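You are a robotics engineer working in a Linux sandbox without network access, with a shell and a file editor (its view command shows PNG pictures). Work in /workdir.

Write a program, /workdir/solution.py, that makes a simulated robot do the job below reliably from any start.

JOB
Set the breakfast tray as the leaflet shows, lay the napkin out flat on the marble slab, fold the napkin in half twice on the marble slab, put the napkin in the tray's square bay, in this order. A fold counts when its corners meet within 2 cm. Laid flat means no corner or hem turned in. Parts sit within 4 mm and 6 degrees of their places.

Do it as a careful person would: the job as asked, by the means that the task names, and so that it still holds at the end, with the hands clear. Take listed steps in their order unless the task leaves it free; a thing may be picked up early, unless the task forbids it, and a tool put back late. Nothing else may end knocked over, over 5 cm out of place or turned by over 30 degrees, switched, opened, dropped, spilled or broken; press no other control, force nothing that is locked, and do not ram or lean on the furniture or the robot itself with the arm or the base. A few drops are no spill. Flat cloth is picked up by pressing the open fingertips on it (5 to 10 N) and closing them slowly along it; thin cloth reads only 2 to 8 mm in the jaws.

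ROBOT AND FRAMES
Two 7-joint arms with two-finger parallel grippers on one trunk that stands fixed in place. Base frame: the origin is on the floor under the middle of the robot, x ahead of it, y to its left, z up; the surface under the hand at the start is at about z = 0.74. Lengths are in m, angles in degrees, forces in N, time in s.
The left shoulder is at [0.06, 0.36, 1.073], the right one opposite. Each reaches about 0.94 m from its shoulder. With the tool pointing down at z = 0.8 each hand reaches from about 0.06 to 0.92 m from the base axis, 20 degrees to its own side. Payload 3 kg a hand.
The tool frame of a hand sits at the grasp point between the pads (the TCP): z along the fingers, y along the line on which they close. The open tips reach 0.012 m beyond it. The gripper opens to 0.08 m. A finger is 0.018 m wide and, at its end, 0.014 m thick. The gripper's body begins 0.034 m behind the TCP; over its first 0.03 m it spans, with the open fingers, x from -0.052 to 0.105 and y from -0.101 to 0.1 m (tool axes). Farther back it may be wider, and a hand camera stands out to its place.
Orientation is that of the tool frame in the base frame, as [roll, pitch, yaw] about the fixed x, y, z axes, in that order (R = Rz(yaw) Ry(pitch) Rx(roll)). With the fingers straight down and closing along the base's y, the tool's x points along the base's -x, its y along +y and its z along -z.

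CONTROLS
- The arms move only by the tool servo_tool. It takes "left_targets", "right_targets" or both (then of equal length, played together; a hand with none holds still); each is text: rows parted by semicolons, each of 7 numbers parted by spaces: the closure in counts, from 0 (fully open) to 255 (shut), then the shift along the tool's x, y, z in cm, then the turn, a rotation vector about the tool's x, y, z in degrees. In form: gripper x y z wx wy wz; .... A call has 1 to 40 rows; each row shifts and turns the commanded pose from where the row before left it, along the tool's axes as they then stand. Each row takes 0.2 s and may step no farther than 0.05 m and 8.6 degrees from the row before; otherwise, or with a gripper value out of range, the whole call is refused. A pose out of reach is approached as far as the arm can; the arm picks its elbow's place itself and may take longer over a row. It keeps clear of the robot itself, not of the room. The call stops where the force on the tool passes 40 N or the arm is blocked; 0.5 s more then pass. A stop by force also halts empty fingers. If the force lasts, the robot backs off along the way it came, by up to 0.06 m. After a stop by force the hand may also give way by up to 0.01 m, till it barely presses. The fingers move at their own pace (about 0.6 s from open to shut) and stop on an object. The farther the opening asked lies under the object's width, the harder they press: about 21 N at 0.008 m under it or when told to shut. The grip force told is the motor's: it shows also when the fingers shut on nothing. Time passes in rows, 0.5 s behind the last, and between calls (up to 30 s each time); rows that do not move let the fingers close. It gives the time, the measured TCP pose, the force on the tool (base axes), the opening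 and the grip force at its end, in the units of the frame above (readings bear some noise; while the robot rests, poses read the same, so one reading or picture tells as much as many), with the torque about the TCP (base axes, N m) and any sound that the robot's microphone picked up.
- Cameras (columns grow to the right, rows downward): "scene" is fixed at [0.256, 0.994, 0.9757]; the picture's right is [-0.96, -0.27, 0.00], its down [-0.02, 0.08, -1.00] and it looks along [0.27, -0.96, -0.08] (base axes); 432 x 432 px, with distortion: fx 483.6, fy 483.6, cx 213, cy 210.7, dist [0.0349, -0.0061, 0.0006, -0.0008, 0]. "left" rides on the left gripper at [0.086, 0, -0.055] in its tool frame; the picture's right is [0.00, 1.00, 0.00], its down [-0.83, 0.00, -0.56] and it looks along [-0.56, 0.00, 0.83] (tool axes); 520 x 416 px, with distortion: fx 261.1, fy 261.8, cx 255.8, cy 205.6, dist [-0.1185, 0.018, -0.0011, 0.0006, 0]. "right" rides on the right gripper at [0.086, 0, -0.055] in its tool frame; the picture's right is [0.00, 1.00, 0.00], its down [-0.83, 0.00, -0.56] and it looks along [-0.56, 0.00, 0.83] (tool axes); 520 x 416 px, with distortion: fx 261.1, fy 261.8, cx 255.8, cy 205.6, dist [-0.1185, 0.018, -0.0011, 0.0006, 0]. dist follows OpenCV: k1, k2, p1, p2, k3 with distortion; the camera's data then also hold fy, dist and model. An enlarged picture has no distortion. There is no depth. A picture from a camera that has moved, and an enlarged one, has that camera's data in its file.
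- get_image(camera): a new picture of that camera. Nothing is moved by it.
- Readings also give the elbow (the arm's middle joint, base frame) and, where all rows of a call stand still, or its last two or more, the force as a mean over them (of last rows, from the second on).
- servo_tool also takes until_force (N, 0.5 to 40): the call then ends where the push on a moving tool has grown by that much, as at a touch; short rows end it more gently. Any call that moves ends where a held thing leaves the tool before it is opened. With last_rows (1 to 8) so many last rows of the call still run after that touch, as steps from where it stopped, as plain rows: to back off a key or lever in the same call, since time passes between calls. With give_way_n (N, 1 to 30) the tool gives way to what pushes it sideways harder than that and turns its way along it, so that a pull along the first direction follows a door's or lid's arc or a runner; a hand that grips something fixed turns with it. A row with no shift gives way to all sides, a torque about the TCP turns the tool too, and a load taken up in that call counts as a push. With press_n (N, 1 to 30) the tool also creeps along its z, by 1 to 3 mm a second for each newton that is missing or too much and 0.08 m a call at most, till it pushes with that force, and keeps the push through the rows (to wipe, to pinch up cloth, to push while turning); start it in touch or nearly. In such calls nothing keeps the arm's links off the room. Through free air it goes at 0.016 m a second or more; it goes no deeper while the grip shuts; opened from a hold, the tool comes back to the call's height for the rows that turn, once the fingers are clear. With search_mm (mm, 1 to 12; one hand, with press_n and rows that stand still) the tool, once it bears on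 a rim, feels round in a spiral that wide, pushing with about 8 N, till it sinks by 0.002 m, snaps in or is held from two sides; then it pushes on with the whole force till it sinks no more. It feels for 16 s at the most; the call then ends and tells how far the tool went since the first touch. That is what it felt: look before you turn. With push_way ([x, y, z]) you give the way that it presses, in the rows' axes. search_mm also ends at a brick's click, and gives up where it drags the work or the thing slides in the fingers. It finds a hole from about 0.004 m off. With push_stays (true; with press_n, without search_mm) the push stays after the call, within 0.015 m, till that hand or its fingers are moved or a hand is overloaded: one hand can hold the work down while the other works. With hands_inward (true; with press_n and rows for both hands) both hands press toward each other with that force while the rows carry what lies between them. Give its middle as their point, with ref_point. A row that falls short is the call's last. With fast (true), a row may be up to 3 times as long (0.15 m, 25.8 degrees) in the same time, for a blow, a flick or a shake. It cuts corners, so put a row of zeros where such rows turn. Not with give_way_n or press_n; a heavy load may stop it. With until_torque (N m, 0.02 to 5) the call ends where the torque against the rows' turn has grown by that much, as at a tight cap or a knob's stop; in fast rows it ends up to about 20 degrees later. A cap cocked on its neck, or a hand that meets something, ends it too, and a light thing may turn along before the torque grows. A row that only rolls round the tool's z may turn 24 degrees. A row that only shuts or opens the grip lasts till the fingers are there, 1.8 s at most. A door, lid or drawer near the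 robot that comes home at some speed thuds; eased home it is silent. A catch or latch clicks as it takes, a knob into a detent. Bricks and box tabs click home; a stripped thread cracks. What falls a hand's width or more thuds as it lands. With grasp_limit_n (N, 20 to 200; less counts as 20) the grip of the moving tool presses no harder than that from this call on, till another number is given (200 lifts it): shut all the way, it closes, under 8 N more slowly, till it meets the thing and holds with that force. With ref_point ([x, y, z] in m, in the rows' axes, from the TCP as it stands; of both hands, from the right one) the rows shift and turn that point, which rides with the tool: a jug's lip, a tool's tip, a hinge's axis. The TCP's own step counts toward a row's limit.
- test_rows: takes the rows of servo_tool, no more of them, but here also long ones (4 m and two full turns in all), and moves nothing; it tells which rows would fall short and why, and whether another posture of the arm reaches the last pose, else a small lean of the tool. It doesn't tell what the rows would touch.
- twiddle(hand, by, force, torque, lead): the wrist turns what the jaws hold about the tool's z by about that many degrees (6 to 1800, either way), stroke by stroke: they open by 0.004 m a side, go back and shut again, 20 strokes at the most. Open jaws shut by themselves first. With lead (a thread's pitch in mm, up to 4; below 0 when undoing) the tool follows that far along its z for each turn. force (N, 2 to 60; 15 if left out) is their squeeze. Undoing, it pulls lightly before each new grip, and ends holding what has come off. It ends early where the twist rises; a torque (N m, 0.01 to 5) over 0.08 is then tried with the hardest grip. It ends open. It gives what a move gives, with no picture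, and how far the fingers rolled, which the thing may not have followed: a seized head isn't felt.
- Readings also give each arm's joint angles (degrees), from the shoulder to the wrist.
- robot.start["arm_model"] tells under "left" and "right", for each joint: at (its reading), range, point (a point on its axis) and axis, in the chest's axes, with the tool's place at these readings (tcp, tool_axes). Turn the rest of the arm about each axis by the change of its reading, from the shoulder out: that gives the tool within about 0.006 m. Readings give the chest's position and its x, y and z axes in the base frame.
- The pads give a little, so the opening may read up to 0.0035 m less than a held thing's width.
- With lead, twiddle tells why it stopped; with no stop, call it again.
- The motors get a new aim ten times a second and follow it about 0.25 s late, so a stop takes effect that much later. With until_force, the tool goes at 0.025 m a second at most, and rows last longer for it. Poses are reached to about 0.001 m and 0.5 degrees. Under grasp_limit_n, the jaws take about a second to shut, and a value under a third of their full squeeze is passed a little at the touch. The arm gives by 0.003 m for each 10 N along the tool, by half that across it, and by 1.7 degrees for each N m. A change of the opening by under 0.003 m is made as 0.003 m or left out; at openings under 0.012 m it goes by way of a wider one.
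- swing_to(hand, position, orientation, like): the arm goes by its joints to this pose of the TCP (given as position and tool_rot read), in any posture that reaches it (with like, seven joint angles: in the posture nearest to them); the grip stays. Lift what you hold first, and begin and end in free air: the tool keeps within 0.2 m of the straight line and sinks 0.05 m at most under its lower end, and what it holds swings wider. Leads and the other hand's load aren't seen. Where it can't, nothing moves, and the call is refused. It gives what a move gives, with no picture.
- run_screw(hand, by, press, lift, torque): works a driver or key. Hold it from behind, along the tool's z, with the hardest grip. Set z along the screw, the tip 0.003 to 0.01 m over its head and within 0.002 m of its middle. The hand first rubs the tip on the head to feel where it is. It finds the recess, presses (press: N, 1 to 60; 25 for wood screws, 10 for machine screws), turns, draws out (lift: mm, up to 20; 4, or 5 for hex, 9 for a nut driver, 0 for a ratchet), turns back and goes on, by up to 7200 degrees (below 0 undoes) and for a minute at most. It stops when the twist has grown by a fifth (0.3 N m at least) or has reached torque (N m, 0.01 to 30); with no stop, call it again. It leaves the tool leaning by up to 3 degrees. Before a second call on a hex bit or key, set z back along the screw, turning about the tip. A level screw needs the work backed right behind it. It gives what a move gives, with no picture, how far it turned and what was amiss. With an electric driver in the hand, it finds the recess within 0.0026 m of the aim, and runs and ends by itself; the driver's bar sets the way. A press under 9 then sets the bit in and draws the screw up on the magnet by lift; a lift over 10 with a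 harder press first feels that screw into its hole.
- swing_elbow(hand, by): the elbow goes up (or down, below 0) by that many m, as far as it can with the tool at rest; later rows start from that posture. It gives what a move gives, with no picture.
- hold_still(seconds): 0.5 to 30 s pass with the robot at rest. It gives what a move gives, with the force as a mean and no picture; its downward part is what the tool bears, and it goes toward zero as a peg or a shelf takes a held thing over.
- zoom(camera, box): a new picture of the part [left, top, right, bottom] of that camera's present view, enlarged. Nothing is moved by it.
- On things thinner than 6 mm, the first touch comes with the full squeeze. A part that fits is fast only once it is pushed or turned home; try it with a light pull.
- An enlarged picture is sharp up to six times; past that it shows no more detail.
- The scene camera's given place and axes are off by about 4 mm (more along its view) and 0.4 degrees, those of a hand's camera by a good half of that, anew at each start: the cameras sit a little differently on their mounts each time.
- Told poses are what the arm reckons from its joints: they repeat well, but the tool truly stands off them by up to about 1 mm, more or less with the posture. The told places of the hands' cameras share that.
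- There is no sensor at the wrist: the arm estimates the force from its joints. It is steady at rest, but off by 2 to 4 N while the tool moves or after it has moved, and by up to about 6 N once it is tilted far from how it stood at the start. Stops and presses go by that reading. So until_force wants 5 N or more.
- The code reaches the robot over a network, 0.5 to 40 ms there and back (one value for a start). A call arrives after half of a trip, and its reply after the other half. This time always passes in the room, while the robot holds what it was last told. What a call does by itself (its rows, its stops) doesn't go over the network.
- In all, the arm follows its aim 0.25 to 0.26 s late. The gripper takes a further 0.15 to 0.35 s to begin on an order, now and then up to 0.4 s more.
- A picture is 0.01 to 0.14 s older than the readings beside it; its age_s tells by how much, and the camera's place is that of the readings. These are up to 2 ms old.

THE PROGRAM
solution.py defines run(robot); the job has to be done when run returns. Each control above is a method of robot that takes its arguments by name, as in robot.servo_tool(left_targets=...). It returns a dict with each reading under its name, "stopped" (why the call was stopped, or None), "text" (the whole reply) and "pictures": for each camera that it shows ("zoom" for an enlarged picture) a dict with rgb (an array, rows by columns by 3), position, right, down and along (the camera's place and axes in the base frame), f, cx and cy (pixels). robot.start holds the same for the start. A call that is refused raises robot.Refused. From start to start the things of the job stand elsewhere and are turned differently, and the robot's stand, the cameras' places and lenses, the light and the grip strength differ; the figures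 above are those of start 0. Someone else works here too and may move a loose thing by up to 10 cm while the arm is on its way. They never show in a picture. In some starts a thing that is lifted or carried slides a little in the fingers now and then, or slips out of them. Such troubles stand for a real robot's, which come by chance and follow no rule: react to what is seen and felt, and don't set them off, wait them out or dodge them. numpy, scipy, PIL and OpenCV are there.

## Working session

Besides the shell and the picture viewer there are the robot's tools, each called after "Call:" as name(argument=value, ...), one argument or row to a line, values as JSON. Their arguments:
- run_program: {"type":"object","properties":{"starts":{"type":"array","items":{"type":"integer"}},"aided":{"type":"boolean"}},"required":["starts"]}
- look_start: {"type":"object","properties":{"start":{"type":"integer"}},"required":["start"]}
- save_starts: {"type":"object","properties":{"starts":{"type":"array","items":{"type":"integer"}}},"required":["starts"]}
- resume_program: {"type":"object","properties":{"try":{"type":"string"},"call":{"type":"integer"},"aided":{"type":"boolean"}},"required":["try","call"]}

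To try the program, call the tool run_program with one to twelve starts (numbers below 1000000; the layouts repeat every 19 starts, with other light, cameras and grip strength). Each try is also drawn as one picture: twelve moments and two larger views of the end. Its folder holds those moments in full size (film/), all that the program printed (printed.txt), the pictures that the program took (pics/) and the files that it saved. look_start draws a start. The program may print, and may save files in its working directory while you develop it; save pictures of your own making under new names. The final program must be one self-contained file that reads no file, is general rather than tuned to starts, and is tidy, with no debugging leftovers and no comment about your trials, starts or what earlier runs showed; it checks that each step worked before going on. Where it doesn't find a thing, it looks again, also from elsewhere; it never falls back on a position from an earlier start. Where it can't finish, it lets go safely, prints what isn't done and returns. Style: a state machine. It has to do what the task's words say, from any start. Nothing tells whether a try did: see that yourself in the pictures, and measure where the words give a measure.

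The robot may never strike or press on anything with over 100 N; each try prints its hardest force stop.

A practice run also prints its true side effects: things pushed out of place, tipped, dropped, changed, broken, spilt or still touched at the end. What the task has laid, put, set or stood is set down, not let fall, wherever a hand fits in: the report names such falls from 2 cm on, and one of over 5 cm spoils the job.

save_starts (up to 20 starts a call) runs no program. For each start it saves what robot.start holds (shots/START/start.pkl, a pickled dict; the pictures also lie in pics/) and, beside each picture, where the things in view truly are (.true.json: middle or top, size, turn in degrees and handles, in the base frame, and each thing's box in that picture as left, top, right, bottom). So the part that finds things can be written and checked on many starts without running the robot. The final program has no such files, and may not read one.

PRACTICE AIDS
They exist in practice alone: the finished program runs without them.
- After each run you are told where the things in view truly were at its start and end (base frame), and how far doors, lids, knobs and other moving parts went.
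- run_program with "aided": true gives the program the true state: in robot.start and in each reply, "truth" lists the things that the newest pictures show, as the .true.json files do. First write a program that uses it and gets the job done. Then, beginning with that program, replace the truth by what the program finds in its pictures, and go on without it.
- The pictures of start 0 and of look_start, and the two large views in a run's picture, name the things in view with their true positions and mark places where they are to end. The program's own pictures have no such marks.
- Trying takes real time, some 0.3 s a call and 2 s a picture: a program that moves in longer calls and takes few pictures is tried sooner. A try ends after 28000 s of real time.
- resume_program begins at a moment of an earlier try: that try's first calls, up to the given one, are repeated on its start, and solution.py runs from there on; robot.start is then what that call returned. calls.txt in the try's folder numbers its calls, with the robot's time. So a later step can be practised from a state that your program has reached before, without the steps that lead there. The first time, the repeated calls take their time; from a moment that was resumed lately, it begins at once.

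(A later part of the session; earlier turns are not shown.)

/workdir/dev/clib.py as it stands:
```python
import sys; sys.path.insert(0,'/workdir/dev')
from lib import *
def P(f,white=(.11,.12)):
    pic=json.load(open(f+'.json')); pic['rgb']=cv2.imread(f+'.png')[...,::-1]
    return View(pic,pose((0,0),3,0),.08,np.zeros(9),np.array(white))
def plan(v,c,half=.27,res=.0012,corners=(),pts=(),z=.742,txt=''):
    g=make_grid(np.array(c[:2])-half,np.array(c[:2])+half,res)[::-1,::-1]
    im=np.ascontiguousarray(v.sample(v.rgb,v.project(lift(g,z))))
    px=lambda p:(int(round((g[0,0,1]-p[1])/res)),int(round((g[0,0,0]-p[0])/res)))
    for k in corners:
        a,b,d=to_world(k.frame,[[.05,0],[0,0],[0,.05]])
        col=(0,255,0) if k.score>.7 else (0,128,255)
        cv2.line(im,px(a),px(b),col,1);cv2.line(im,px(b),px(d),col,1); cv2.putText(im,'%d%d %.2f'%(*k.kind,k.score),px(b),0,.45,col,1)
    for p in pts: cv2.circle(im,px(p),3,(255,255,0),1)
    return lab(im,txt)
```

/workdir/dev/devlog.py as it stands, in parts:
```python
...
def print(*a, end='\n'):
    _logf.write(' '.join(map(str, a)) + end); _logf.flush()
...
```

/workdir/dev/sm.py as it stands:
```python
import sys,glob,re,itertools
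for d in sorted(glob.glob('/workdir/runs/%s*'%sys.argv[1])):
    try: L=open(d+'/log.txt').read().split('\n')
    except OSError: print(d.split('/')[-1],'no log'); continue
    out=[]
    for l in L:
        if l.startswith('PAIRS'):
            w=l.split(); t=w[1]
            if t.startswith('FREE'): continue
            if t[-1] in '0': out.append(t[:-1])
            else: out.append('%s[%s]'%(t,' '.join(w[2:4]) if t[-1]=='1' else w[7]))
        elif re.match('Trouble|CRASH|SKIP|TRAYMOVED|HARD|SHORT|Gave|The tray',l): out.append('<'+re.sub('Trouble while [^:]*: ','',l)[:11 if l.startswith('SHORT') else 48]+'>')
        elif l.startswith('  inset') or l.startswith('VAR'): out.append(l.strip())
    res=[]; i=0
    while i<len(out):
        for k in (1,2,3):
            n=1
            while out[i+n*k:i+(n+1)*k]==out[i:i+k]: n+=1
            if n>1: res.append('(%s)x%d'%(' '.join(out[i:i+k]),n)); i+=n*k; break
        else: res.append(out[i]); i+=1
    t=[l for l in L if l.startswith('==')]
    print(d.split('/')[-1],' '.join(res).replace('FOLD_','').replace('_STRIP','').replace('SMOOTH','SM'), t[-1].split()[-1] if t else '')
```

```bash
cd /workdir; for s in 192 200 207; do d=runs/042_start$s; echo "### $s"; ls $d/pics | grep png | tr '\n' ' ' | cut -c1-1500; echo; grep -n -i "left the tool" $d/calls.txt | cut -c1-200; done; head -30 runs/042_start192/calls.txt | cut -c1-200; ls shots/0; cat shots/0/*left.true.json | head -80
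```

```text
### 192
000_left.png 000_right.png 000_scene.png 004_right.png 006_right.png 009_right.png 013_right.png 016_right.png 020_right.png 027_left.png 030_left.png 034_left.png 037_left.png 041_left.png 045_left.png 048_left.png 053_left.png 056_left.png 061_left.png 074_right.png 077_right.png 082_right.png 091_right.png 096_right.png 099_right.png 104_right.png 113_right.png 120_left.png 122_left.png 127_left.png 138_right.png 142_right.png 146_right.png 155_right.png 160_right.png 165_right.png 170_right.png 178_right.png 184_right.png 187_right.png 194_right.png 197_right.png 200_right.png 203_right.png 209_left.png 212_left.png 215_left.png 218_left.png 222_left.png 225_left.png 228_left.png 234_right.png 237_right.png 240_right.png 243_right.png 246_right.png 250_right.png 253_right.png 258_left.png 261_left.png 265_left.png 268_left.png 271_left.png 274_left.png 277_left.png 283_right.png 286_right.png 289_right.png 292_right.png 293_zoom.png 299_left.png 306_scene.png 307_zoom.png 310_zoom.png 318_zoom.png 323_zoom.png 328_zoom.png 331_right.png 338_zoom.png 341_left.png 342_zoom.png 346_left.png 353_zoom.png 358_zoom.png 362_zoom.png 367_left.png 374_zoom.png 377_zoom.png 380_right.png 386_zoom.png 390_zoom.png 394_zoom.png 399_zoom.png 402_right.png 410_left.png 416_zoom.png 419_zoom.png 423_zoom.png 429_zoom.png 436_zoom.png 439_zoom.png 446_zoom.png 450_zoom.png 457_zoom.png 460_zoom.png 467_zoom.png 470_zoom.png 478_zoom.png 481_zoom.png 488_zoom.png 491_zoom.png 499_zoom.png

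### 200
000_left.png 000_right.png 000_scene.png 004_right.png 006_right.png 009_right.png 013_right.png 016_right.png 020_right.png 027_left.png 030_left.png 034_left.png 037_left.png 041_left.png 045_left.png 048_left.png 052_left.png 055_left.png 059_left.png 062_left.png 071_right.png 077_right.png 082_right.png 091_right.png 098_left.png 102_left.png 106_left.png 119_right.png 122_right.png 127_right.png 136_right.png 143_left.png 148_left.png 154_left.png 165_right.png 169_right.png 174_right.png 185_right.png 193_right.png 195_right.png 200_right.png 208_right.png 215_left.png 220_left.png 225_left.png 236_right.png 241_right.png 247_right.png 250_right.png 254_right.png 257_right.png 262_left.png 265_left.png 269_left.png 272_left.png 275_left.png 278_left.png 281_left.png 287_right.png 290_right.png 293_right.png 296_right.png 300_right.png 303_right.png 306_right.png 311_left.png 314_left.png 318_left.png 321_left.png 324_left.png 327_left.png 330_left.png 337_right.png 340_right.png 343_right.png 346_right.png 347_zoom.png 353_left.png 359_scene.png 360_zoom.png 363_zoom.png 367_right.png 375_zoom.png 380_zoom.png 385_zoom.png 391_left.png 398_zoom.png 401_zoom.png 409_zoom.png 414_zoom.png 419_zoom.png 425_left.png 432_zoom.png 435_zoom.png 443_zoom.png 448_zoom.png 453_zoom.png 456_right.png 465_zoom.png 468_zoom.png 473_left.png 480_left.png 487_zoom.png 490_zoom.png 496_left.png 503_zoom.png 506_zoom.png 511_left.png 519_zoom.png 522_zoom.png 527_left.png 534_zoom.png 

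### 207
000_left.png 000_right.png 000_scene.png 004_right.png 006_right.png 009_right.png 013_right.png 016_right.png 020_right.png 027_left.png 030_left.png 034_left.png 037_left.png 041_left.png 045_left.png 048_left.png 053_left.png 056_left.png 061_left.png 073_right.png 077_right.png 082_right.png 091_right.png 096_right.png 100_right.png 103_right.png 109_left.png 112_left.png 115_left.png 119_left.png 122_left.png 125_left.png 129_left.png 135_right.png 138_right.png 141_right.png 145_right.png 148_right.png 154_left.png 157_left.png 160_left.png 163_left.png 167_left.png 170_left.png 173_left.png 179_right.png 182_right.png 186_right.png 189_right.png 190_zoom.png 196_left.png 204_scene.png 205_zoom.png 208_zoom.png 216_zoom.png 221_zoom.png 227_zoom.png 233_left.png 240_zoom.png 244_zoom.png 247_right.png 254_zoom.png 257_zoom.png 261_zoom.png 267_zoom.png 270_right.png 279_zoom.png 284_zoom.png 287_zoom.png 293_left.png 299_zoom.png 303_zoom.png 310_zoom.png 315_zoom.png 321_zoom.png 326_left.png 334_zoom.png 337_zoom.png 342_left.png 350_zoom.png 353_zoom.png 358_left.png 365_zoom.png 369_zoom.png 374_left.png 381_zoom.png 384_zoom.png 390_left.png 397_zoom.png 400_zoom.png 405_left.png 413_zoom.png 416_zoom.png 421_left.png 429_zoom.png 432_zoom.png 437_left.png 444_zoom.png 447_zoom.png 

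1 2.5 s servo_tool
2 5.6 s servo_tool
3 5.6 s get_image
4 7.5 s servo_tool
5 7.5 s get_image
6 7.9 s test_rows
7 9.8 s servo_tool
8 9.8 s get_image
9 9.8 s test_rows
10 13.7 s servo_tool
11 13.7 s get_image
12 13.8 s test_rows
13 17.7 s servo_tool
14 17.7 s get_image
15 17.7 s test_rows
16 22.4 s servo_tool
17 22.4 s get_image
18 23.2 s test_rows
19 28.7 s servo_tool
20 28.7 s test_rows
21 35.4 s servo_tool
22 35.4 s get_image
23 35.5 s test_rows
24 39.4 s servo_tool
25 39.4 s get_image
26 39.4 s test_rows
27 43.3 s servo_tool
28 43.3 s get_image
29 43.4 s test_rows
30 48.1 s servo_tool
pics
start.pklcat: 'shots/0/*left.true.json': No such file or directory
```

```bash
cd /workdir; python3 - <<'E'
import cv2,numpy as np
f=[('192',['184_right','209_left','212_left','215_left']),('200',['241_right','247_right','287_right','290_right']),('207',['056_left','096_right','109_left','115_left'])]
rows=[np.hstack([cv2.imread(f'runs/042_start{s}/pics/{n}.png') for n in ns]) for s,ns in f]
cv2.imwrite('view/a.png',np.vstack(rows))
E
ls shots/0/pics; cat shots/0/pics/*left.true.json | head -c 2500
```

```text
000_left.json
000_left.png
000_left.true.json
000_right.json
000_right.png
000_right.true.json
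000_scene.json
000_scene.png
000_scene.true.json
{"time_s": 0.0, "things": [{"name": "blue coffee beaker", "centre": [0.46, 0.215, 0.773], "size": [0.055, 0.055, 0.066], "yaw": 96.0, "tilt": 0, "foot_top_z": [0.74, 0.806], "box": [115, -29, 199, 26]}, {"name": "small honey pot", "centre": [0.704, 0.304, 0.766], "size": [0.044, 0.044, 0.052], "yaw": 170.0, "tilt": 0, "foot_top_z": [0.74, 0.792], "box": [246, 189, 279, 236]}, {"name": "yellow egg cup", "centre": [0.799, 0.211, 0.763], "size": [0.049, 0.049, 0.046], "yaw": -121.0, "tilt": 0, "foot_top_z": [0.74, 0.786], "box": [184, 240, 217, 281]}, {"name": "boiled egg", "centre": [0.585, 0.213, 0.767], "size": [0.042, 0.042, 0.054], "yaw": -59.0, "tilt": 0, "foot_top_z": [0.74, 0.794], "box": [162, 104, 202, 145]}, {"name": "salt shaker", "centre": [0.571, 0.343, 0.769], "size": [0.03, 0.03, 0.058], "yaw": -16.0, "tilt": 0, "foot_top_z": [0.74, 0.798], "box": [284, 93, 319, 132]}, {"name": "pepper shaker", "centre": [0.379, 0.354, 0.769], "size": [0.03, 0.03, 0.058], "yaw": -150.0, "tilt": 0, "foot_top_z": [0.74, 0.798]}, {"name": "green butter pot", "centre": [0.323, 0.207, 0.754], "size": [0.034, 0.034, 0.028], "yaw": -157.0, "tilt": 0, "foot_top_z": [0.74, 0.768]}, {"name": "napkin", "centre": [0.409, -0.063, 0.755], "corners": [[0.291, -0.11, 0.746], [0.437, -0.183, 0.741], [0.502, -0.023, 0.741], [0.303, 0.031, 0.743]], "top_z": 0.791, "own_corners": [[0.443, -0.031, 0.741], [0.498, -0.092, 0.759], [0.437, -0.183, 0.741], [0.303, 0.031, 0.743]], "lies_open": 0.33, "box": [-15, -8, -3, 60]}, {"name": "marble slab", "top": [0.495, -0.06, 0.74], "size": [0.45, 0.41], "yaw": 90.0}, {"name": "tray's square bay", "top": [0.421, -0.406, 0.747], "size": [0.206, 0.206], "yaw": -90.0}, {"name": "wooden egg rest", "centre": [0.46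, 0.32, 0.749], "size": [0.054, 0.054, 0.018], "yaw": -90.0, "tilt": 0, "foot_top_z": [0.74, 0.758], "box": [254, -30, 314, 24]}, {"name": "red feeder roof", "centre": [0.525, 0.5, 0.78], "size": [0.224, 0.144, 0.056], "yaw": 0.0, "tilt": 0, "foot_top_z": [0.752, 0.808], "box": [350, -27, 535, 179]}, {"name": "breakfast leaflet", "centre": [0.738, -0.061, 0.873], "size": [0.42, 0.193, 0.265], "yaw": -94.0, "tilt": 0, "foot_top_z": [0.74, 1.005], "box": [-22, 158, 175, 406]}, {"name": "fat ball", "centre": [0.355, 0.45, 0.781], "size": [0.049, 0.049, 0.049], "yaw": -90.0, "tilt": 0, "foot_top_z": [0.756, 0.805]}, {"name": "breakfast tray", "centre": [0.488, -0.406, 0.756], "size": [0.222, 0.356, 0.033], "yaw": -90.0, "tilt": 0, "foot_top
```

View /workdir/view/a.png

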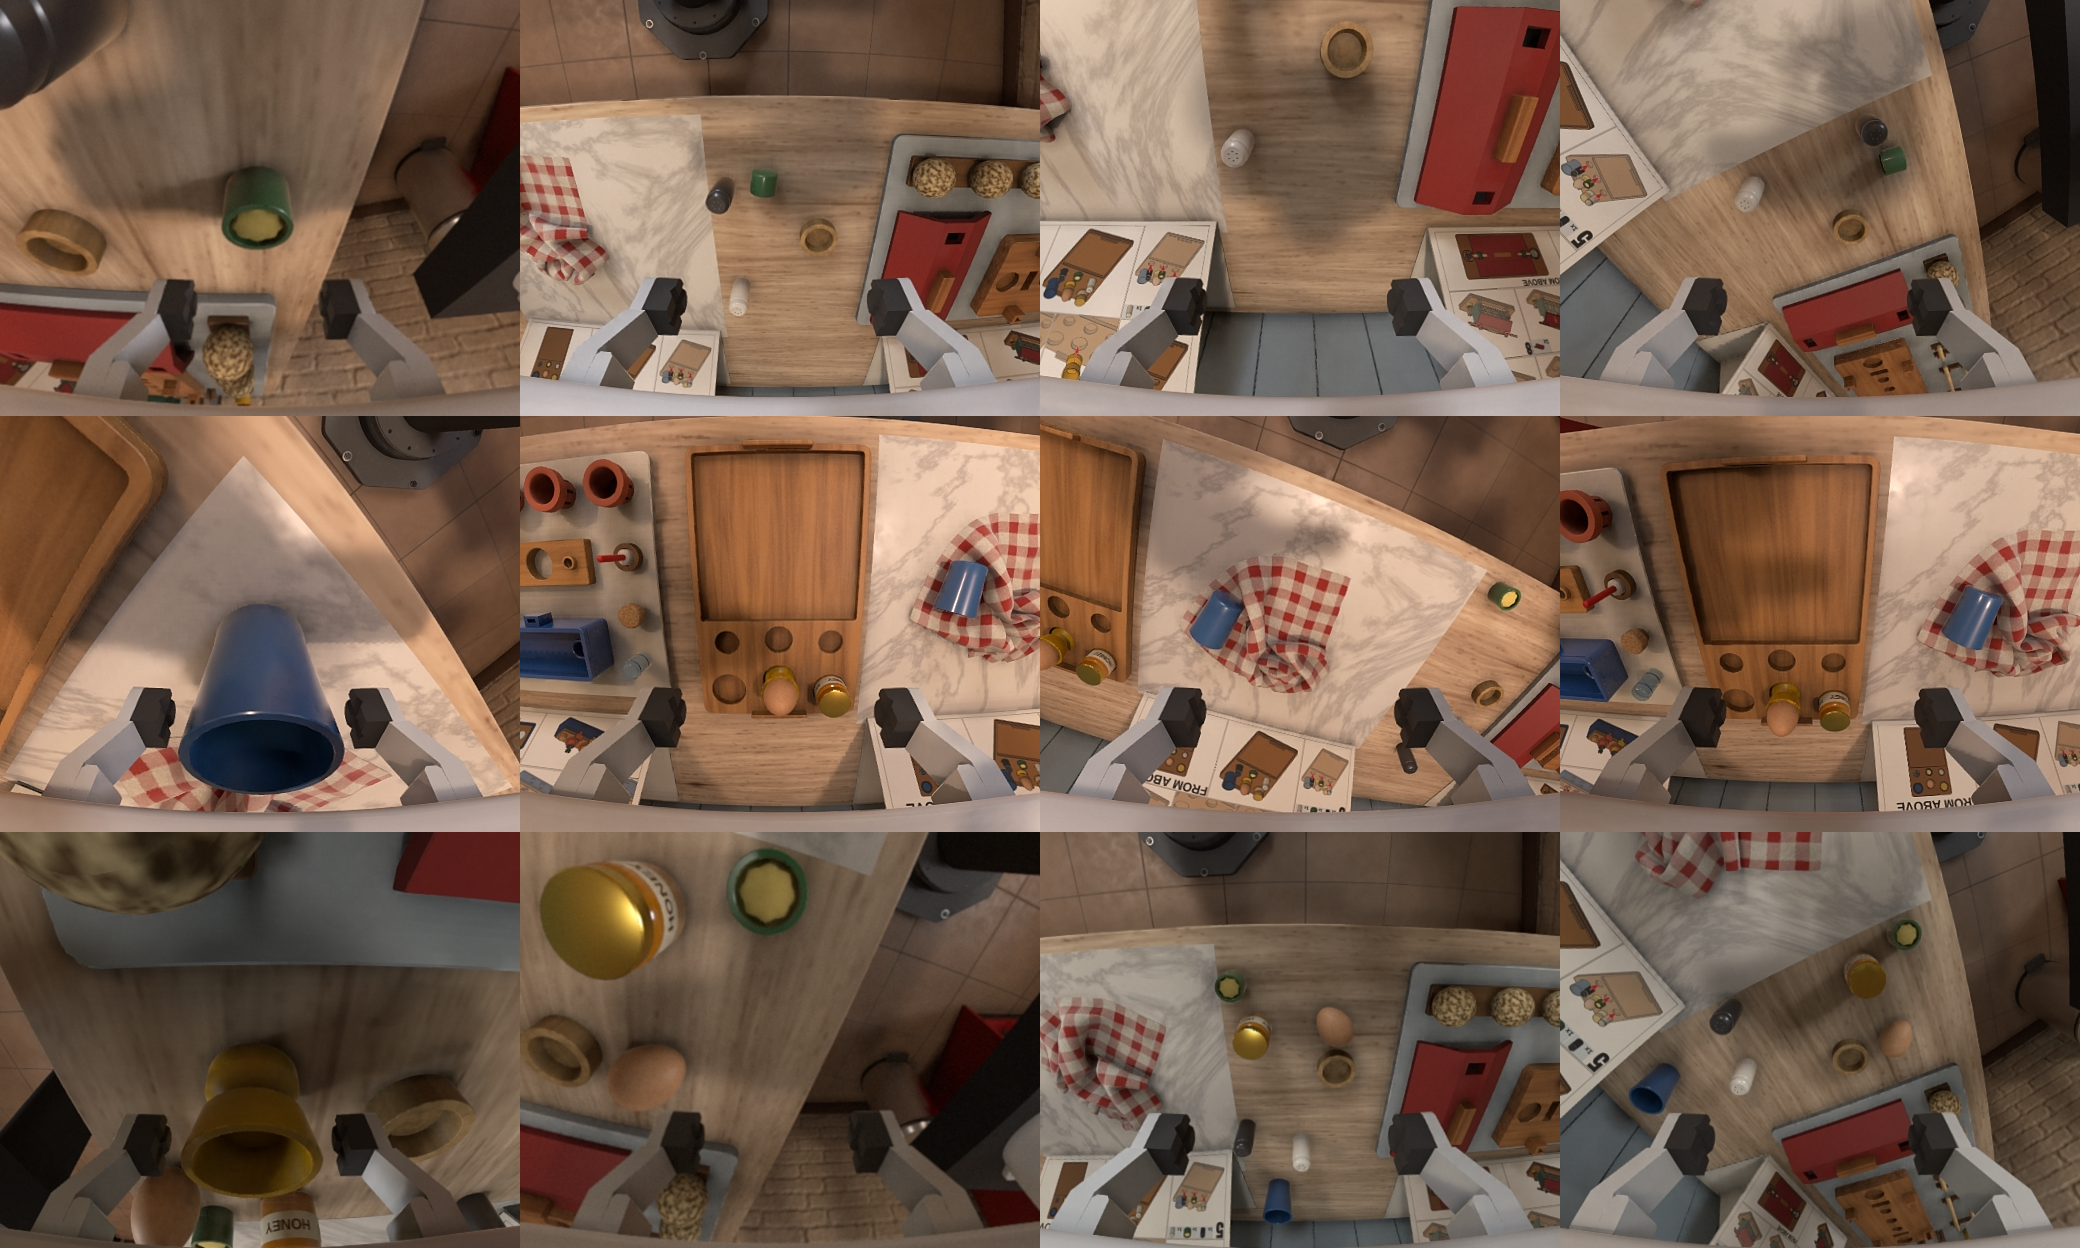

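```bash
cd /workdir; grep -l "SET_PART" runs/*/log.txt | tr '\n' ' '; echo; grep -H -E "left the tool|slipped|held t" runs/*/log.txt runs/*/printed.txt | cut -c1-220; echo; grep -H "in hand" runs/04*/log.txt | awk '{print}' | python3 -c "
import sys,re
for l in sys.stdin:
    m=re.search(r'\[(.*)\] (\S+) (\S+)',l)
    if float(m.group(2))>float(m.group(3))+.08: print(l.strip())"
```

```text
runs/042_start190/log.txt runs/042_start191/log.txt runs/042_start192/log.txt runs/042_start193/log.txt runs/042_start194/log.txt runs/042_start199/log.txt runs/042_start200/log.txt runs/042_start201/log.txt runs/042_start202/log.txt runs/042_start203/log.txt runs/042_start207/log.txt runs/042_start208/log.txt 
runs/008_start6/log.txt:right -> [0.5258 0.1142 0.79  ] err [-0.4 -1.  -3.8] F [-1.8, 1.0, -1.1] w 0.0 30.2 stopped in row 2 (right hand): the held thing left the tool; t 70.2
runs/030_start5/log.txt:    raise Trouble(f"the napkin was not carried ({stopped or 'it slipped'})")
runs/030_start5/log.txt:<run_path>.Trouble: the napkin was not carried (it slipped)
runs/033_start14/log.txt:    raise Trouble(f"the napkin was not carried ({stopped or 'it slipped'})")
runs/033_start14/log.txt:<run_path>.Trouble: the napkin was not carried (it slipped)
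runs/039_start5/log.txt:    raise Trouble(f"the napkin was not carried ({stopped or 'it slipped'})")
runs/039_start5/log.txt:<run_path>.Trouble: the napkin was not carried (it slipped)
runs/042_start192/log.txt:Trouble while seating a part: the right hand was stopped on its way (stopped in row 6 (right hand): the held thing left the tool; the commanded pose is now the measured one).
runs/042_start194/log.txt:  carry (array([  0.3234,   0.2542,   1.0929, -89.5019]), 0.0) (array([ 0.3245, -0.0459,  1.0934, 90.2987]), 0.002) stopped in row 6 (left hand): the held thing left the tool; the commanded pose
runs/042_start194/log.txt:Trouble while laying the napkin flat: the napkin was not carried (stopped in row 6 (left hand): the held thing left the tool; the commanded pose is now the measured one).
runs/042_start200/log.txt:Trouble while seating a part: the right hand was stopped on its way (stopped in row 7 (right hand): the held thing left the tool; the commanded pose is now the measured one).
runs/049_start18/log.txt:  carry (array([  0.4089,   0.0713,   1.0639, -64.6883]), 0.0) stopped in row 14 (left hand): the held thing left the tool; the commanded pose is now the measured one
runs/049_start18/log.txt:Trouble while letting go of the napkin: the napkin was not carried (stopped in row 14 (left hand): the held thing left the tool; the commanded pose is now the measured one).
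runs/052_start192/log.txt:Trouble while laying the napkin flat: the napkin slipped.
runs/052_start195/log.txt:Trouble while laying the napkin flat: the napkin slipped.
runs/052_start205/log.txt:Trouble while laying the napkin flat: the napkin slipped.
runs/053_start195/log.txt:  carry (array([ 0.7255,  0.1078,  0.7753, -0.4003]), 0.0021) (array([ 0.7267, -0.1854,  0.7747, -0.2003]), 0.0) stopped in row 33 (right hand): the held thing left the tool; the commanded pose 
runs/053_start195/log.txt:Trouble while laying the napkin flat: the napkin was not carried (stopped in row 33 (right hand): the held thing left the tool; the commanded pose is now the measured one).

runs/042_start200/log.txt:  in hand egg [-3.6   2.4   1.35] 0.68 0.6
runs/042_start200/log.txt:  in hand honey pot [ 0.6 11.1  0. ] 0.85 0.58
runs/042_start200/log.txt:  in hand honey pot [ 0.  11.1  0. ] 0.74 0.64
runs/042_start200/log.txt:  in hand honey pot [0.6 3.  0. ] 0.74 0.64
runs/042_start201/log.txt:  in hand beaker [-1.2  9.6  0.9] 0.72 0.44
runs/042_start201/log.txt:  in hand beaker [-0.9   9.   -1.35] 0.71 0.49
runs/042_start201/log.txt:  in hand butter pot [-10.2   5.4  -7.2] 0.68 0.57
runs/042_start201/log.txt:  in hand butter pot [-5.7   3.   -6.75] 0.69 0.58
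runs/042_start201/log.txt:  in hand butter pot [-5.7   3.3  -8.55] 0.73 0.62
runs/042_start202/log.txt:  in hand pepper shaker [5.1 7.8 3.6] 0.62 0.51
runs/042_start208/log.txt:  in hand butter pot [-5.7   4.5  -7.65] 0.7 0.59
runs/042_start208/log.txt:  in hand pepper shaker [3.3  9.6  2.25] 0.63 0.53
```

```bash
cd /workdir; grep -E "^==|flat|sheet|Trouble|PAIRS|half|pair|NOROOM|taut" runs/054_start203/log.txt | cut -c1-200 | sed -n 4,150p
```

```text
== READ_NAPKIN 102.2
  sheet (array([-0.0799, -0.0477, -5.0424]), array([0.2082, 0.2499]), np.float64(0.696))
== SPREAD 112.8
  pair 1.99
  half 0.12850140077057526 [ 0.  -3.6  2.2] [-0.2  3.8  2.3]
NAP taut [[0.432, 0.131, 0.796], [0.459, -0.035, 0.81], [0.443, -0.152, 1.084], [0.445, 0.095, 1.091]] 0.09 1.097
PAIRS SPREAD0 191/191 269/269 310/310 317/317 329/329 437/436 z [ 1.  1.  7. 10.]
== READ_NAPKIN 161.3
  sheet (array([-0.0014,  0.0125, -4.9697]), array([0.3245, 0.2929]), np.float64(0.861))
== SPREAD 173.1
  pair 2.16
  half 0.11060547002748101 [ 0.4 -5.9  0.7] [-1.   5.7  1.3]
NAP taut [[0.443, 0.071, 1.086], [0.426, -0.116, 1.068], [0.441, -0.201, 0.789], [0.45, 0.071, 0.805]] 0.09 1.105
PAIRS SPREAD0 98/98 98/98 114/114 204/203 214/213 281/280 z [20.  1.  1.  4.]
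== READ_NAPKIN 227.2
  sheet (array([ -0.0728,   0.0595, -23.4986]), array([0.1603, 0.3377]), np.float64(0.687))
== SPREAD 240.0
  pair 1.5
  half 0.16910011827316976 [-0.3 -2.3  1.5] [ 0.   1.  -0.3]
NAP taut [[0.445, 0.167, 1.098], [0.468, -0.126, 0.99], [0.427, -0.257, 0.937], [0.461, 0.015, 0.833]] 0.13 1.102
PAIRS SPREAD0 163/163 225/224 275/274 277/276 303/303 435/434 z [25.  1.  2.  5.]
== READ_NAPKIN 294.4
  sheet (array([ 0.0748,  0.0032, 17.8443]), array([0.3138, 0.3449]), np.float64(0.739))
== OFFER 304.7
PAIRS OFFER0 264/264 282/282 305/305 314/314 362/362 453/453 z [12.  1.  1. -3.]
== READ_NAPKIN 332.3
  sheet (array([-0.072 ,  0.0543,  0.    ]), array([0.3   , 0.3345]), np.float64(0.907))
== HANG_OUT 343.2
  taut 0.13945275794475245 0.15245275794475247 0.3115174216637011 0.0002189500804907873 [ 0.6 -4.3  1.4] [0.5 3.  0.4]
NAP taut [[0.555, 0.15, 0.752], [0.522, -0.114, 0.741], [0.374, -0.181, 0.946], [0.374, 0.144, 0.943]] 0.55 0.946
PAIRS HANG_OUT0 283/283 285/285 317/317 317/317 389/389 457/457 z [12.  1.  1.  4.]
== READ_NAPKIN 381.4
  sheet (array([-0.057 ,  0.0491, -0.2908]), array([0.3225, 0.3344]), np.float64(0.921))
== SMOOTH 391.6
PAIRS SMOOTH0 280/280 287/287 317/317 317/317 387/387 458/458 z [10.  1.  1.  4.]
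== READ_NAPKIN 425.1
  sheet (array([-0.0578,  0.0499, -0.2923]), array([0.3209, 0.3359]), np.float64(0.924))
  flat 01 0.97 [  0.3253   0.1451 -86.8238] 11 0.97 [ 0.3255 -0.1753 -2.1711] 00 0.88 [   0.6449    0.1549 -177.98  ] 11 0.71 [ 0.6278 -0.1672 91.2974]
== SPREAD 437.6
  pair 2.26
  half 0.12395004033883976 [-0.9 -3.4  0.8] [1.1 2.3 0.4]
NAP taut [[0.466, 0.13, 0.806], [0.42, -0.159, 0.832], [0.445, -0.15, 1.087], [0.445, 0.093, 1.095]] 0.1 1.098
PAIRS SPREAD0 282/282 292/292 294/293 314/314 383/383 450/450 z [ 1. 14. 15. 13.]
== READ_NAPKIN 496.0
  sheet (array([-0.0365,  0.0298, -0.9765]), array([0.3241, 0.3243]), np.float64(0.943))
== SMOOTH 509.0
PAIRS SMOOTH0 284/284 292/292 316/316 318/318 392/392 459/459 z [ 1.  9. 10.  7.]
== READ_NAPKIN 555.3
  sheet (array([-0.0361,  0.0267, -1.6273]), array([0.3268, 0.3242]), np.float64(0.951))
  flat 00 0.98 [  0.3513   0.133  -93.217 ] 01 0.46 [ 0.3511 -0.1886  0.5405] 10 0.96 [   0.672     0.1212 -182.6389] 11 0.92 [ 0.6682 -0.1986 91.8412]
== SPREAD 567.9
  pair 2.2
  half 0.14475069948017522 [-0.1 -0.1  0.7] [2.2 1.  3.2]
NAP taut [[0.449, 0.11, 0.782], [0.405, -0.163, 0.828], [0.443, -0.157, 1.094], [0.446, 0.113, 1.093]] 0.07 1.103
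PAIRS SPREAD0 283/283 290/290 300/300 321/321 395/395 446/446 z [ 1. 15.  3.  2.]
== READ_NAPKIN 620.9
  sheet (array([-0.0207,  0.0039, -2.5638]), array([0.325, 0.323]), np.float64(0.952))
== SMOOTH 631.8
PAIRS SMOOTH0 281/281 291/291 302/302 321/321 396/396 446/446 z [1. 8. 2. 4.]
== READ_NAPKIN 676.1
  sheet (array([-0.0207,  0.0018, -2.5638]), array([0.3249, 0.3245]), np.float64(0.953))
  flat 00 0.98 [  0.3711   0.1113 -94.009 ] 10 0.43 [ 0.3499 -0.195  -0.1069] 10 0.96 [   0.6932    0.0928 -184.009 ] 01 0.74 [ 0.6834 -0.21   93.0726]
== SPREAD 689.1
  pair 1.9
  half 0.13500448140709997 [-0.9 -3.5  1. ] [-0.4  3.2 -0.4]
NAP taut [[0.443, 0.107, 1.086], [0.416, 0.1, 0.823], [0.503, -0.161, 0.798], [0.442, -0.163, 1.095]] 0.1 1.102
PAIRS SPREAD0 210/209 296/295 298/298 318/318 393/393 397/397 z [ 1. 19.  1.  1.]
== READ_NAPKIN 740.6
  sheet (array([-0.0245,  0.0015, -0.6511]), array([0.3317, 0.3155]), np.float64(0.892))
== SMOOTH 751.5
PAIRS SMOOTH0 206/206 292/292 319/319 320/320 398/398 400/400 z [3. 9. 1. 1.]
== READ_NAPKIN 808.5
  sheet (array([-0.0276,  0.0006, -1.1401]), array([0.3284, 0.3213]), np.float64(0.89))
  flat 01 0.47 [  0.363    0.0994 -93.4524] 11 0.79 [ 0.3613 -0.1987 10.1326] 00 0.93 [   0.6829    0.0946 -183.886 ] 10 0.93 [ 0.6765 -0.2255 89.5825]
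== SPREAD 821.9
  pair 2.18
  half 0.1284509731376139 [ 0.9 -3.8  1. ] [-0.4  2.4 -0.5]
NAP taut [[0.445, 0.095, 1.106], [0.424, 0.121, 0.822], [0.465, -0.152, 0.789], [0.445, -0.169, 1.088]] 0.09 1.106
PAIRS SPREAD0 283/283 290/290 301/301 303/303 382/382 448/448 z [17. 17.  6.  1.]
== READ_NAPKIN 880.1
  sheet (array([-0.0285,  0.0173,  1.1017]), array([0.3303, 0.3244]), np.float64(0.932))
== SMOOTH 890.8
PAIRS SMOOTH0 288/287 288/288 310/310 312/312 387/387 456/456 z [ 8. 11.  6.  1.]
```

```bash
cd /workdir; cat dev/see.py; ls runs/054_start203 | grep -E "^v" | tr '\n' ' '; python3 dev/sm.py 054
```

```text
import sys; sys.path.insert(0,'/workdir/dev')
from clib import *
import re
# usage: see.py cols scale run[:glob,glob] ...   (zoomed views are drawn as plans)
cols=int(sys.argv[1]); sc=float(sys.argv[2]); ims=[]
for a in sys.argv[3:]:
    d,_,g=a.partition(':'); 
    for d in sorted(glob.glob('/workdir/runs/'+d+('*' if d.endswith('_') else ''))):
        fs=[f for gg in (g or '[sv][0-9][0-9]*_*').split(',') for f in glob.glob(f'{d}/{gg}')]
        for f in sorted(set(fs),key=lambda f:int(re.match(r'\d+',os.path.basename(f)[1:])[0])):
            n=os.path.basename(f)[:-4]
            if f.endswith('png'): im=cv2.imread(f)[...,::-1]
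            else:
                v=V(d,n); cf=f'{d}/c{n[1:].split("_")[0]}.pkl'; cs=[Corner(*c) for c in pickle.load(open(cf,'rb'))] if os.path.exists(cf) else []
                im=v.rgb.copy()
                for k in cs:
                    p=np.round(v.project(lift(to_world(k.frame,[[.05,0],[0,0],[0,.05]]),CLOTH))).astype(np.int32)
                    cv2.polylines(im,[p],False,(0,255,0) if k.score>.7 else (0,128,255),1)
                im=up(im)
            im=cv2.resize(im,(int(520*sc),int(416*sc)),interpolation=cv2.INTER_AREA)
            ims.append(lab(im,d.split('start')[-1]+' '+n))
mont(ims,cols,'/workdir/view/a.png')
v00_survey.pkl v01_pair.pkl v02_c.pkl v05_survey.pkl v06_pair.pkl v07_c.pkl v08_c.pkl v11_survey.pkl v12_pair.pkl v15_survey.pkl v17_survey.pkl v20_shut.pkl v21_shut.pkl v25_survey.pkl v27_survey.pkl v28_pair.pkl v29_c.pkl v30_c.pkl v33_survey.pkl v35_survey.pkl v36_pair.pkl v37_c.pkl v38_c.pkl v41_survey.pkl v43_survey.pkl v44_pair.pkl v45_c.pkl v46_c.pkl v49_survey.pkl v51_survey.pkl v52_pair.pkl v53_c.pkl v54_c.pkl v57_survey.pkl 054_start190 (SPREAD)x2 SM OFFER FOLD1[4/4 11/11] OFFER1[5/5 11/10] OFFER1[4/4 10/9] FOLD2[17/15] OFFER2[16/14] stow[16/15] stow[16/13] stow[16/12] stow[16/15] STOW2[15/15] <The tray is set, and the napkin lies folded in i> 557.9
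054_start191 SPREAD SM MIDDLE OFFER FOLD1[8/8 9/5] (OFFER1[5/5 9/5])x2 OFFER1[6/5 10/5] FOLD2[11/9] OFFER2[11/9] (stow[11/9])x2 stow[12/10] stow[11/8] STOW2[11/8] <The tray is set, and the napkin lies folded in i> 533.8
054_start192 <SHORT left > <HARD 109.2 {'until_force': 15} stopped in row 4 > (<SHORT left > <the left hand was stopped on its way (fell short>)x2 (SPREAD)x4 OFFER MIDDLE SM OFFER HANG_OUT SM OFFER FOLD1[5/4 6/6] OFFER1[3/3 5/5] OFFER1[2/1 5/5] FOLD2[7/7] (OFFER2[7/7])x3 stow[8/7] (stow[7/7])x2 stow[9/8] STOW2[9/8] <Gave up: time> 876.8
054_start193 SPREAD SM OFFER FOLD1[3/3 7/7] OFFER1[2/2 5/4] OFFER1[4/4 4/4] FOLD2[13/13] OFFER2[14/13] stow[17/17] stow[16/16] (stow[16/15])x2 STOW2[16/15] <The tray is set, and the napkin lies folded in i> 445.4
054_start194 SPREAD SM OFFER FOLD1[2/2 14/5] OFFER1[2/2 14/5] MIDDLE1[2/2 14/4] OFFER1[2/2 13/6] FOLD2[13/13] OFFER2[13/13] stow[12/12] stow[15/13] stow[15/11] stow[16/14] STOW2[17/15] <The tray is set, and the napkin lies folded in i> 472.9
054_start199 <SHORT right> SPREAD SM OFFER FOLD1[4/4 7/7] OFFER1[4/4 8/8] OFFER1[5/4 7/6] FOLD2[9/9] OFFER2[9/9] (stow[8/8])x2 stow[9/9] stow[11/11] STOW2[11/11] <The tray is set, and the napkin lies folded in i> 477.5
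054_start200 <SHORT left > SPREAD SM OFFER FOLD1[3/3 9/6] (OFFER1[2/2 9/6])x2 FOLD2[15/14] OFFER2[15/13] stow[15/14] stow[16/14] stow[14/13] stow[14/12] STOW2[13/11] <The tray is set, and the napkin lies folded in i> 504.2
054_start202 <HARD 154.6 {} stopped in row 3 (left hand): the > SPREAD SM OFFER HANG_OUT MIDDLE SPREAD SM OFFER FOLD1[19/19 24/24] OFFER1[20/20 26/26] OFFER1[20/19 26/26] FOLD2[28/28] OFFER2[29/29] stow[30/30] (stow[33/33])x2 stow[36/35] STOW2[36/35] <The tray is set, and the napkin lies folded in i> 719.0
054_start203 (SPREAD)x3 OFFER HANG_OUT (SM SPREAD)x4 SM <Gave up: time> 890.8
054_start205 (<SHORT left >)x2 SPREAD <SHORT right> SPREAD SM OFFER FOLD1[5/4 13/13] OFFER1[5/4 14/14] FOLD2[12/12] OFFER2[12/12] stow[13/12] (stow[12/11])x2 stow[11/11] STOW2[8/8] <The tray is set, and the napkin lies folded in i> 501.9
054_start207 <HARD 105.4 {} stopped in row 16 (left hand): the> SPREAD (OFFER)x2 HANG_OUT MIDDLE SPREAD SM OFFER FOLD1[5/5 16/11] OFFER1[5/4 14/9] OFFER1[5/4 15/9] FOLD2[16/16] OFFER2[16/16] (stow[16/16])x2 stow[15/15] stow[17/17] STOW2[16/16] <The tray is set, and the napkin lies folded in i> 654.2
054_start208 (SPREAD SM)x2 OFFER FOLD1[5/2 28/26] OFFER1[5/1 28/27] FOLD2[13/10] OFFER2[13/8] stow[13/10] stow[12/9] stow[11/9] stow[10/5] STOW2[10/4] <The tray is set, and the napkin lies folded in i> 533.8
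```

```bash
cd /workdir; python3 dev/see.py 4 0.95 "054_start203:v05*,v11*,v15*,v25*,v27*,v33*,v35*,v41*,v43*,v49*,v51*,v57*"
```

```text
(no output)
```

View /workdir/view/a.png

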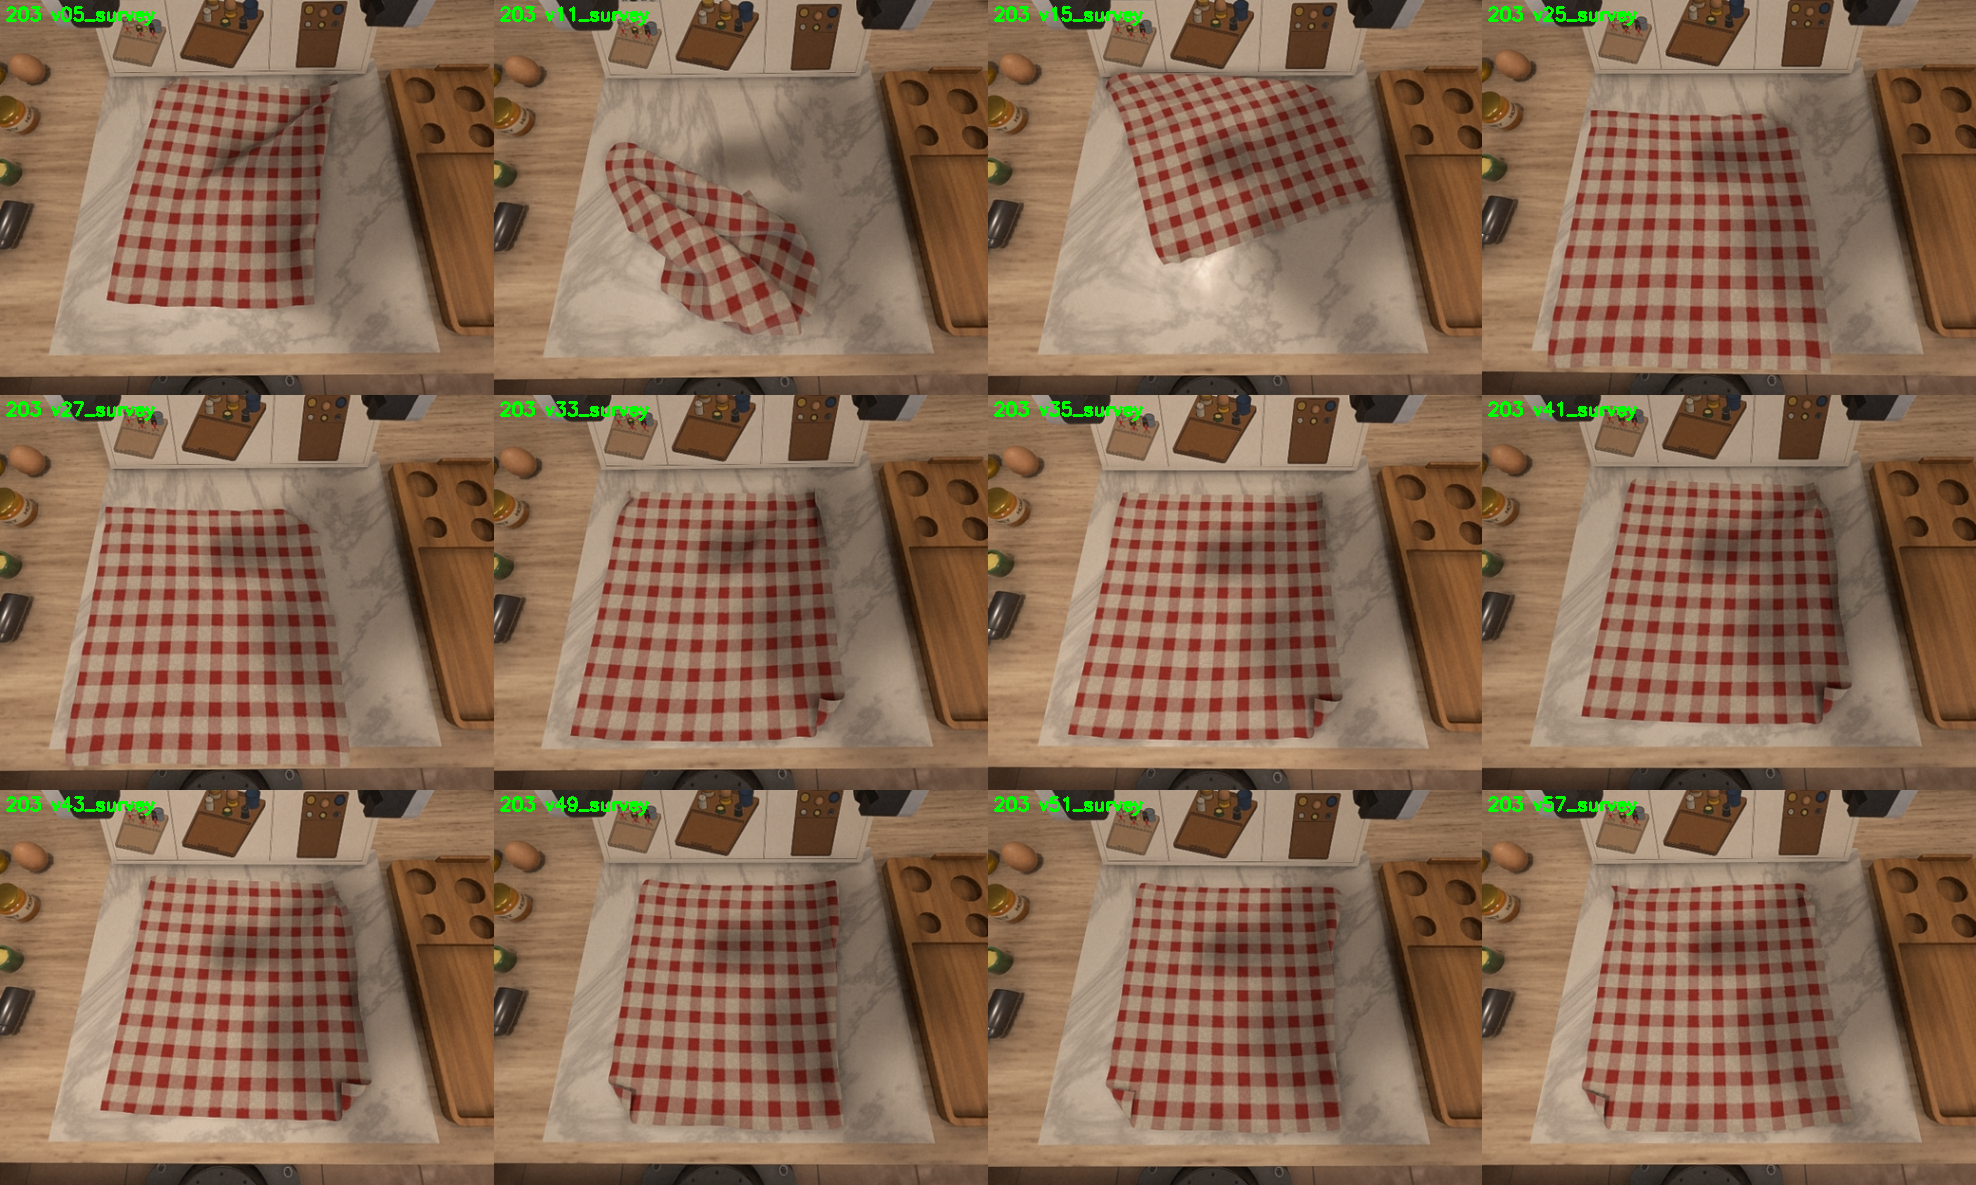

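```bash
cd /workdir; python3 - <<'E'
import glob,re
for d in sorted(glob.glob('runs/0[45]*_start*')):
    if d[5:8]<'046': continue
    try: L=open(d+'/log.txt').read().split('\n')
    except: continue
    out=[];v=None
    for l in L:
        if l.startswith('== ') and l.split()[1] in('SPREAD','HANG_OUT','SMOOTH','FOLD'): out.append({'SPREAD':'S','HANG_OUT':'H','SMOOTH':'m','FOLD':'F'}[l.split()[1]])
        m=re.match(r'  (v\d+) *$',l)
        if m: v=m.group(1)
        if l.startswith('  flat'):
            sc=re.findall(r'\d\d (-?\d\.\d\d) \[',l)
            if min(map(float,sc))<.85: out.append(f'({v}:'+' '.join(sc)+')')
    print(d[5:],''.join(out))
E
```

```text
046_start0 
046_start1 
046_start11 
046_start15 
046_start2 
046_start4 
046_start5 
047_start0 
048_start14 FF
049_start0 SmFFFF
049_start1 Sm(v08:0.97 0.98 0.84 0.94)FF
049_start10 SSSm(v15:0.96 0.97 0.87 0.76)FF
049_start11 SSSm
049_start15 SSmFFSSSSSSSSSS
049_start18 SSSmFFSSSS
049_start2 SSSm(v18:0.97 0.98 0.81 0.95)FF
049_start3 SmFFSSSSmF
049_start4 SmSmSmFF
049_start5 SSSSSmFF
049_start6 SmFSSmFSSS
049_start9 SmF
050_start0 
050_start1 
050_start10 
050_start11 
050_start15 
050_start2 
050_start3 
050_start4 
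050_start5 
050_start6 
051_start0 
051_start11 
051_start15 
051_start4 
052_start190 SSSSSSSSSSHH
052_start191 SSS(v13:0.98 0.95 0.41 0.75)(v17:0.97 0.93 0.46 0.58)(v21:0.97 0.94 0.46 0.63)SSSSSSSSS
052_start192 SSSSSSSSSSSS
052_start193 SSSSSSSSSSSS
052_start194 SHS(v34:0.96 0.98 0.75 0.78)SSSS(v68:0.76 0.98 0.48 0.54)S
052_start195 SSSSSSSSSSSS
052_start196 SSSSSS(v47:0.96 0.95 0.76 0.35)(v51:0.96 0.95 0.68 0.73)SSSSS
052_start197 SSHHHHHHHHHHHH
052_start198 SSS(v12:0.97 0.97 0.61 0.32)
052_start200 SH(v14:0.96 0.75 0.97 0.96)S(v20:0.98 0.96 0.47 0.67)H(v31:0.98 0.80 0.44 0.88)S(v37:0.93 0.95 0.48 0.67)H(v46:0.88 0.97 0.80 0.88)SSSS(v66:0.91 0.87 0.61 0.64)H(v77:0.98 0.88 0.91 0.81)H
052_start201 SSSSSSS
052_start205 SSSSSS(v25:0.97 0.97 0.61 0.53)H(v36:0.85 0.82 0.71 0.86)S(v40:0.89 0.85 0.55 0.56)SSSSS
053_start190 SSHHHHHHHHHHHH
053_start191 Sm(v08:0.97 0.97 0.78 0.71)Hm(v22:0.96 0.98 0.90 0.56)SmFF
053_start192 SSSmFF
053_start193 SSSSSSmFF
053_start194 SmFF
053_start195 SSmFF
053_start196 SmFF
053_start197 SmFF
053_start198 SmFF
053_start200 Sm(v07:0.97 0.98 0.84 0.92)FF
053_start201 SSm(v11:0.95 0.98 0.65 0.88)Hm(v23:0.95 0.96 0.75 0.89)SmFF
053_start205 SHmFF
054_start190 SSmFF
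054_start191 SmFF
054_start192 SSSSSm(v26:0.95 0.97 0.93 0.28)HmFF
054_start193 SmFF
054_start194 Sm(v07:0.98 0.98 0.96 0.80)FF
054_start199 SmFF
054_start200 SmFF
054_start202 Sm(v07:0.96 0.98 0.91 0.53)HSmFF
054_start203 SSSHm(v27:0.97 0.97 0.88 0.71)Sm(v35:0.98 0.46 0.96 0.92)Sm(v43:0.98 0.43 0.96 0.74)Sm(v51:0.47 0.79 0.93 0.93)Sm
054_start205 SSmFF
054_start207 SHSmFF
054_start208 Sm(v07:0.95 0.98 0.29 0.75)SmFF
```

```bash
cd /workdir; python3 dev/see.py 5 0.8 "053_start191:v05*,v08*,v20*,v22*" "053_start201:v11*,v23*" "054_start192:v24*,v26*" "054_start194:v07*" "054_start202:v05*,v07*" "054_start208:v05*,v07*" "049_start10:v15*" "049_start2:v18*"
```

```text
(no output)
```

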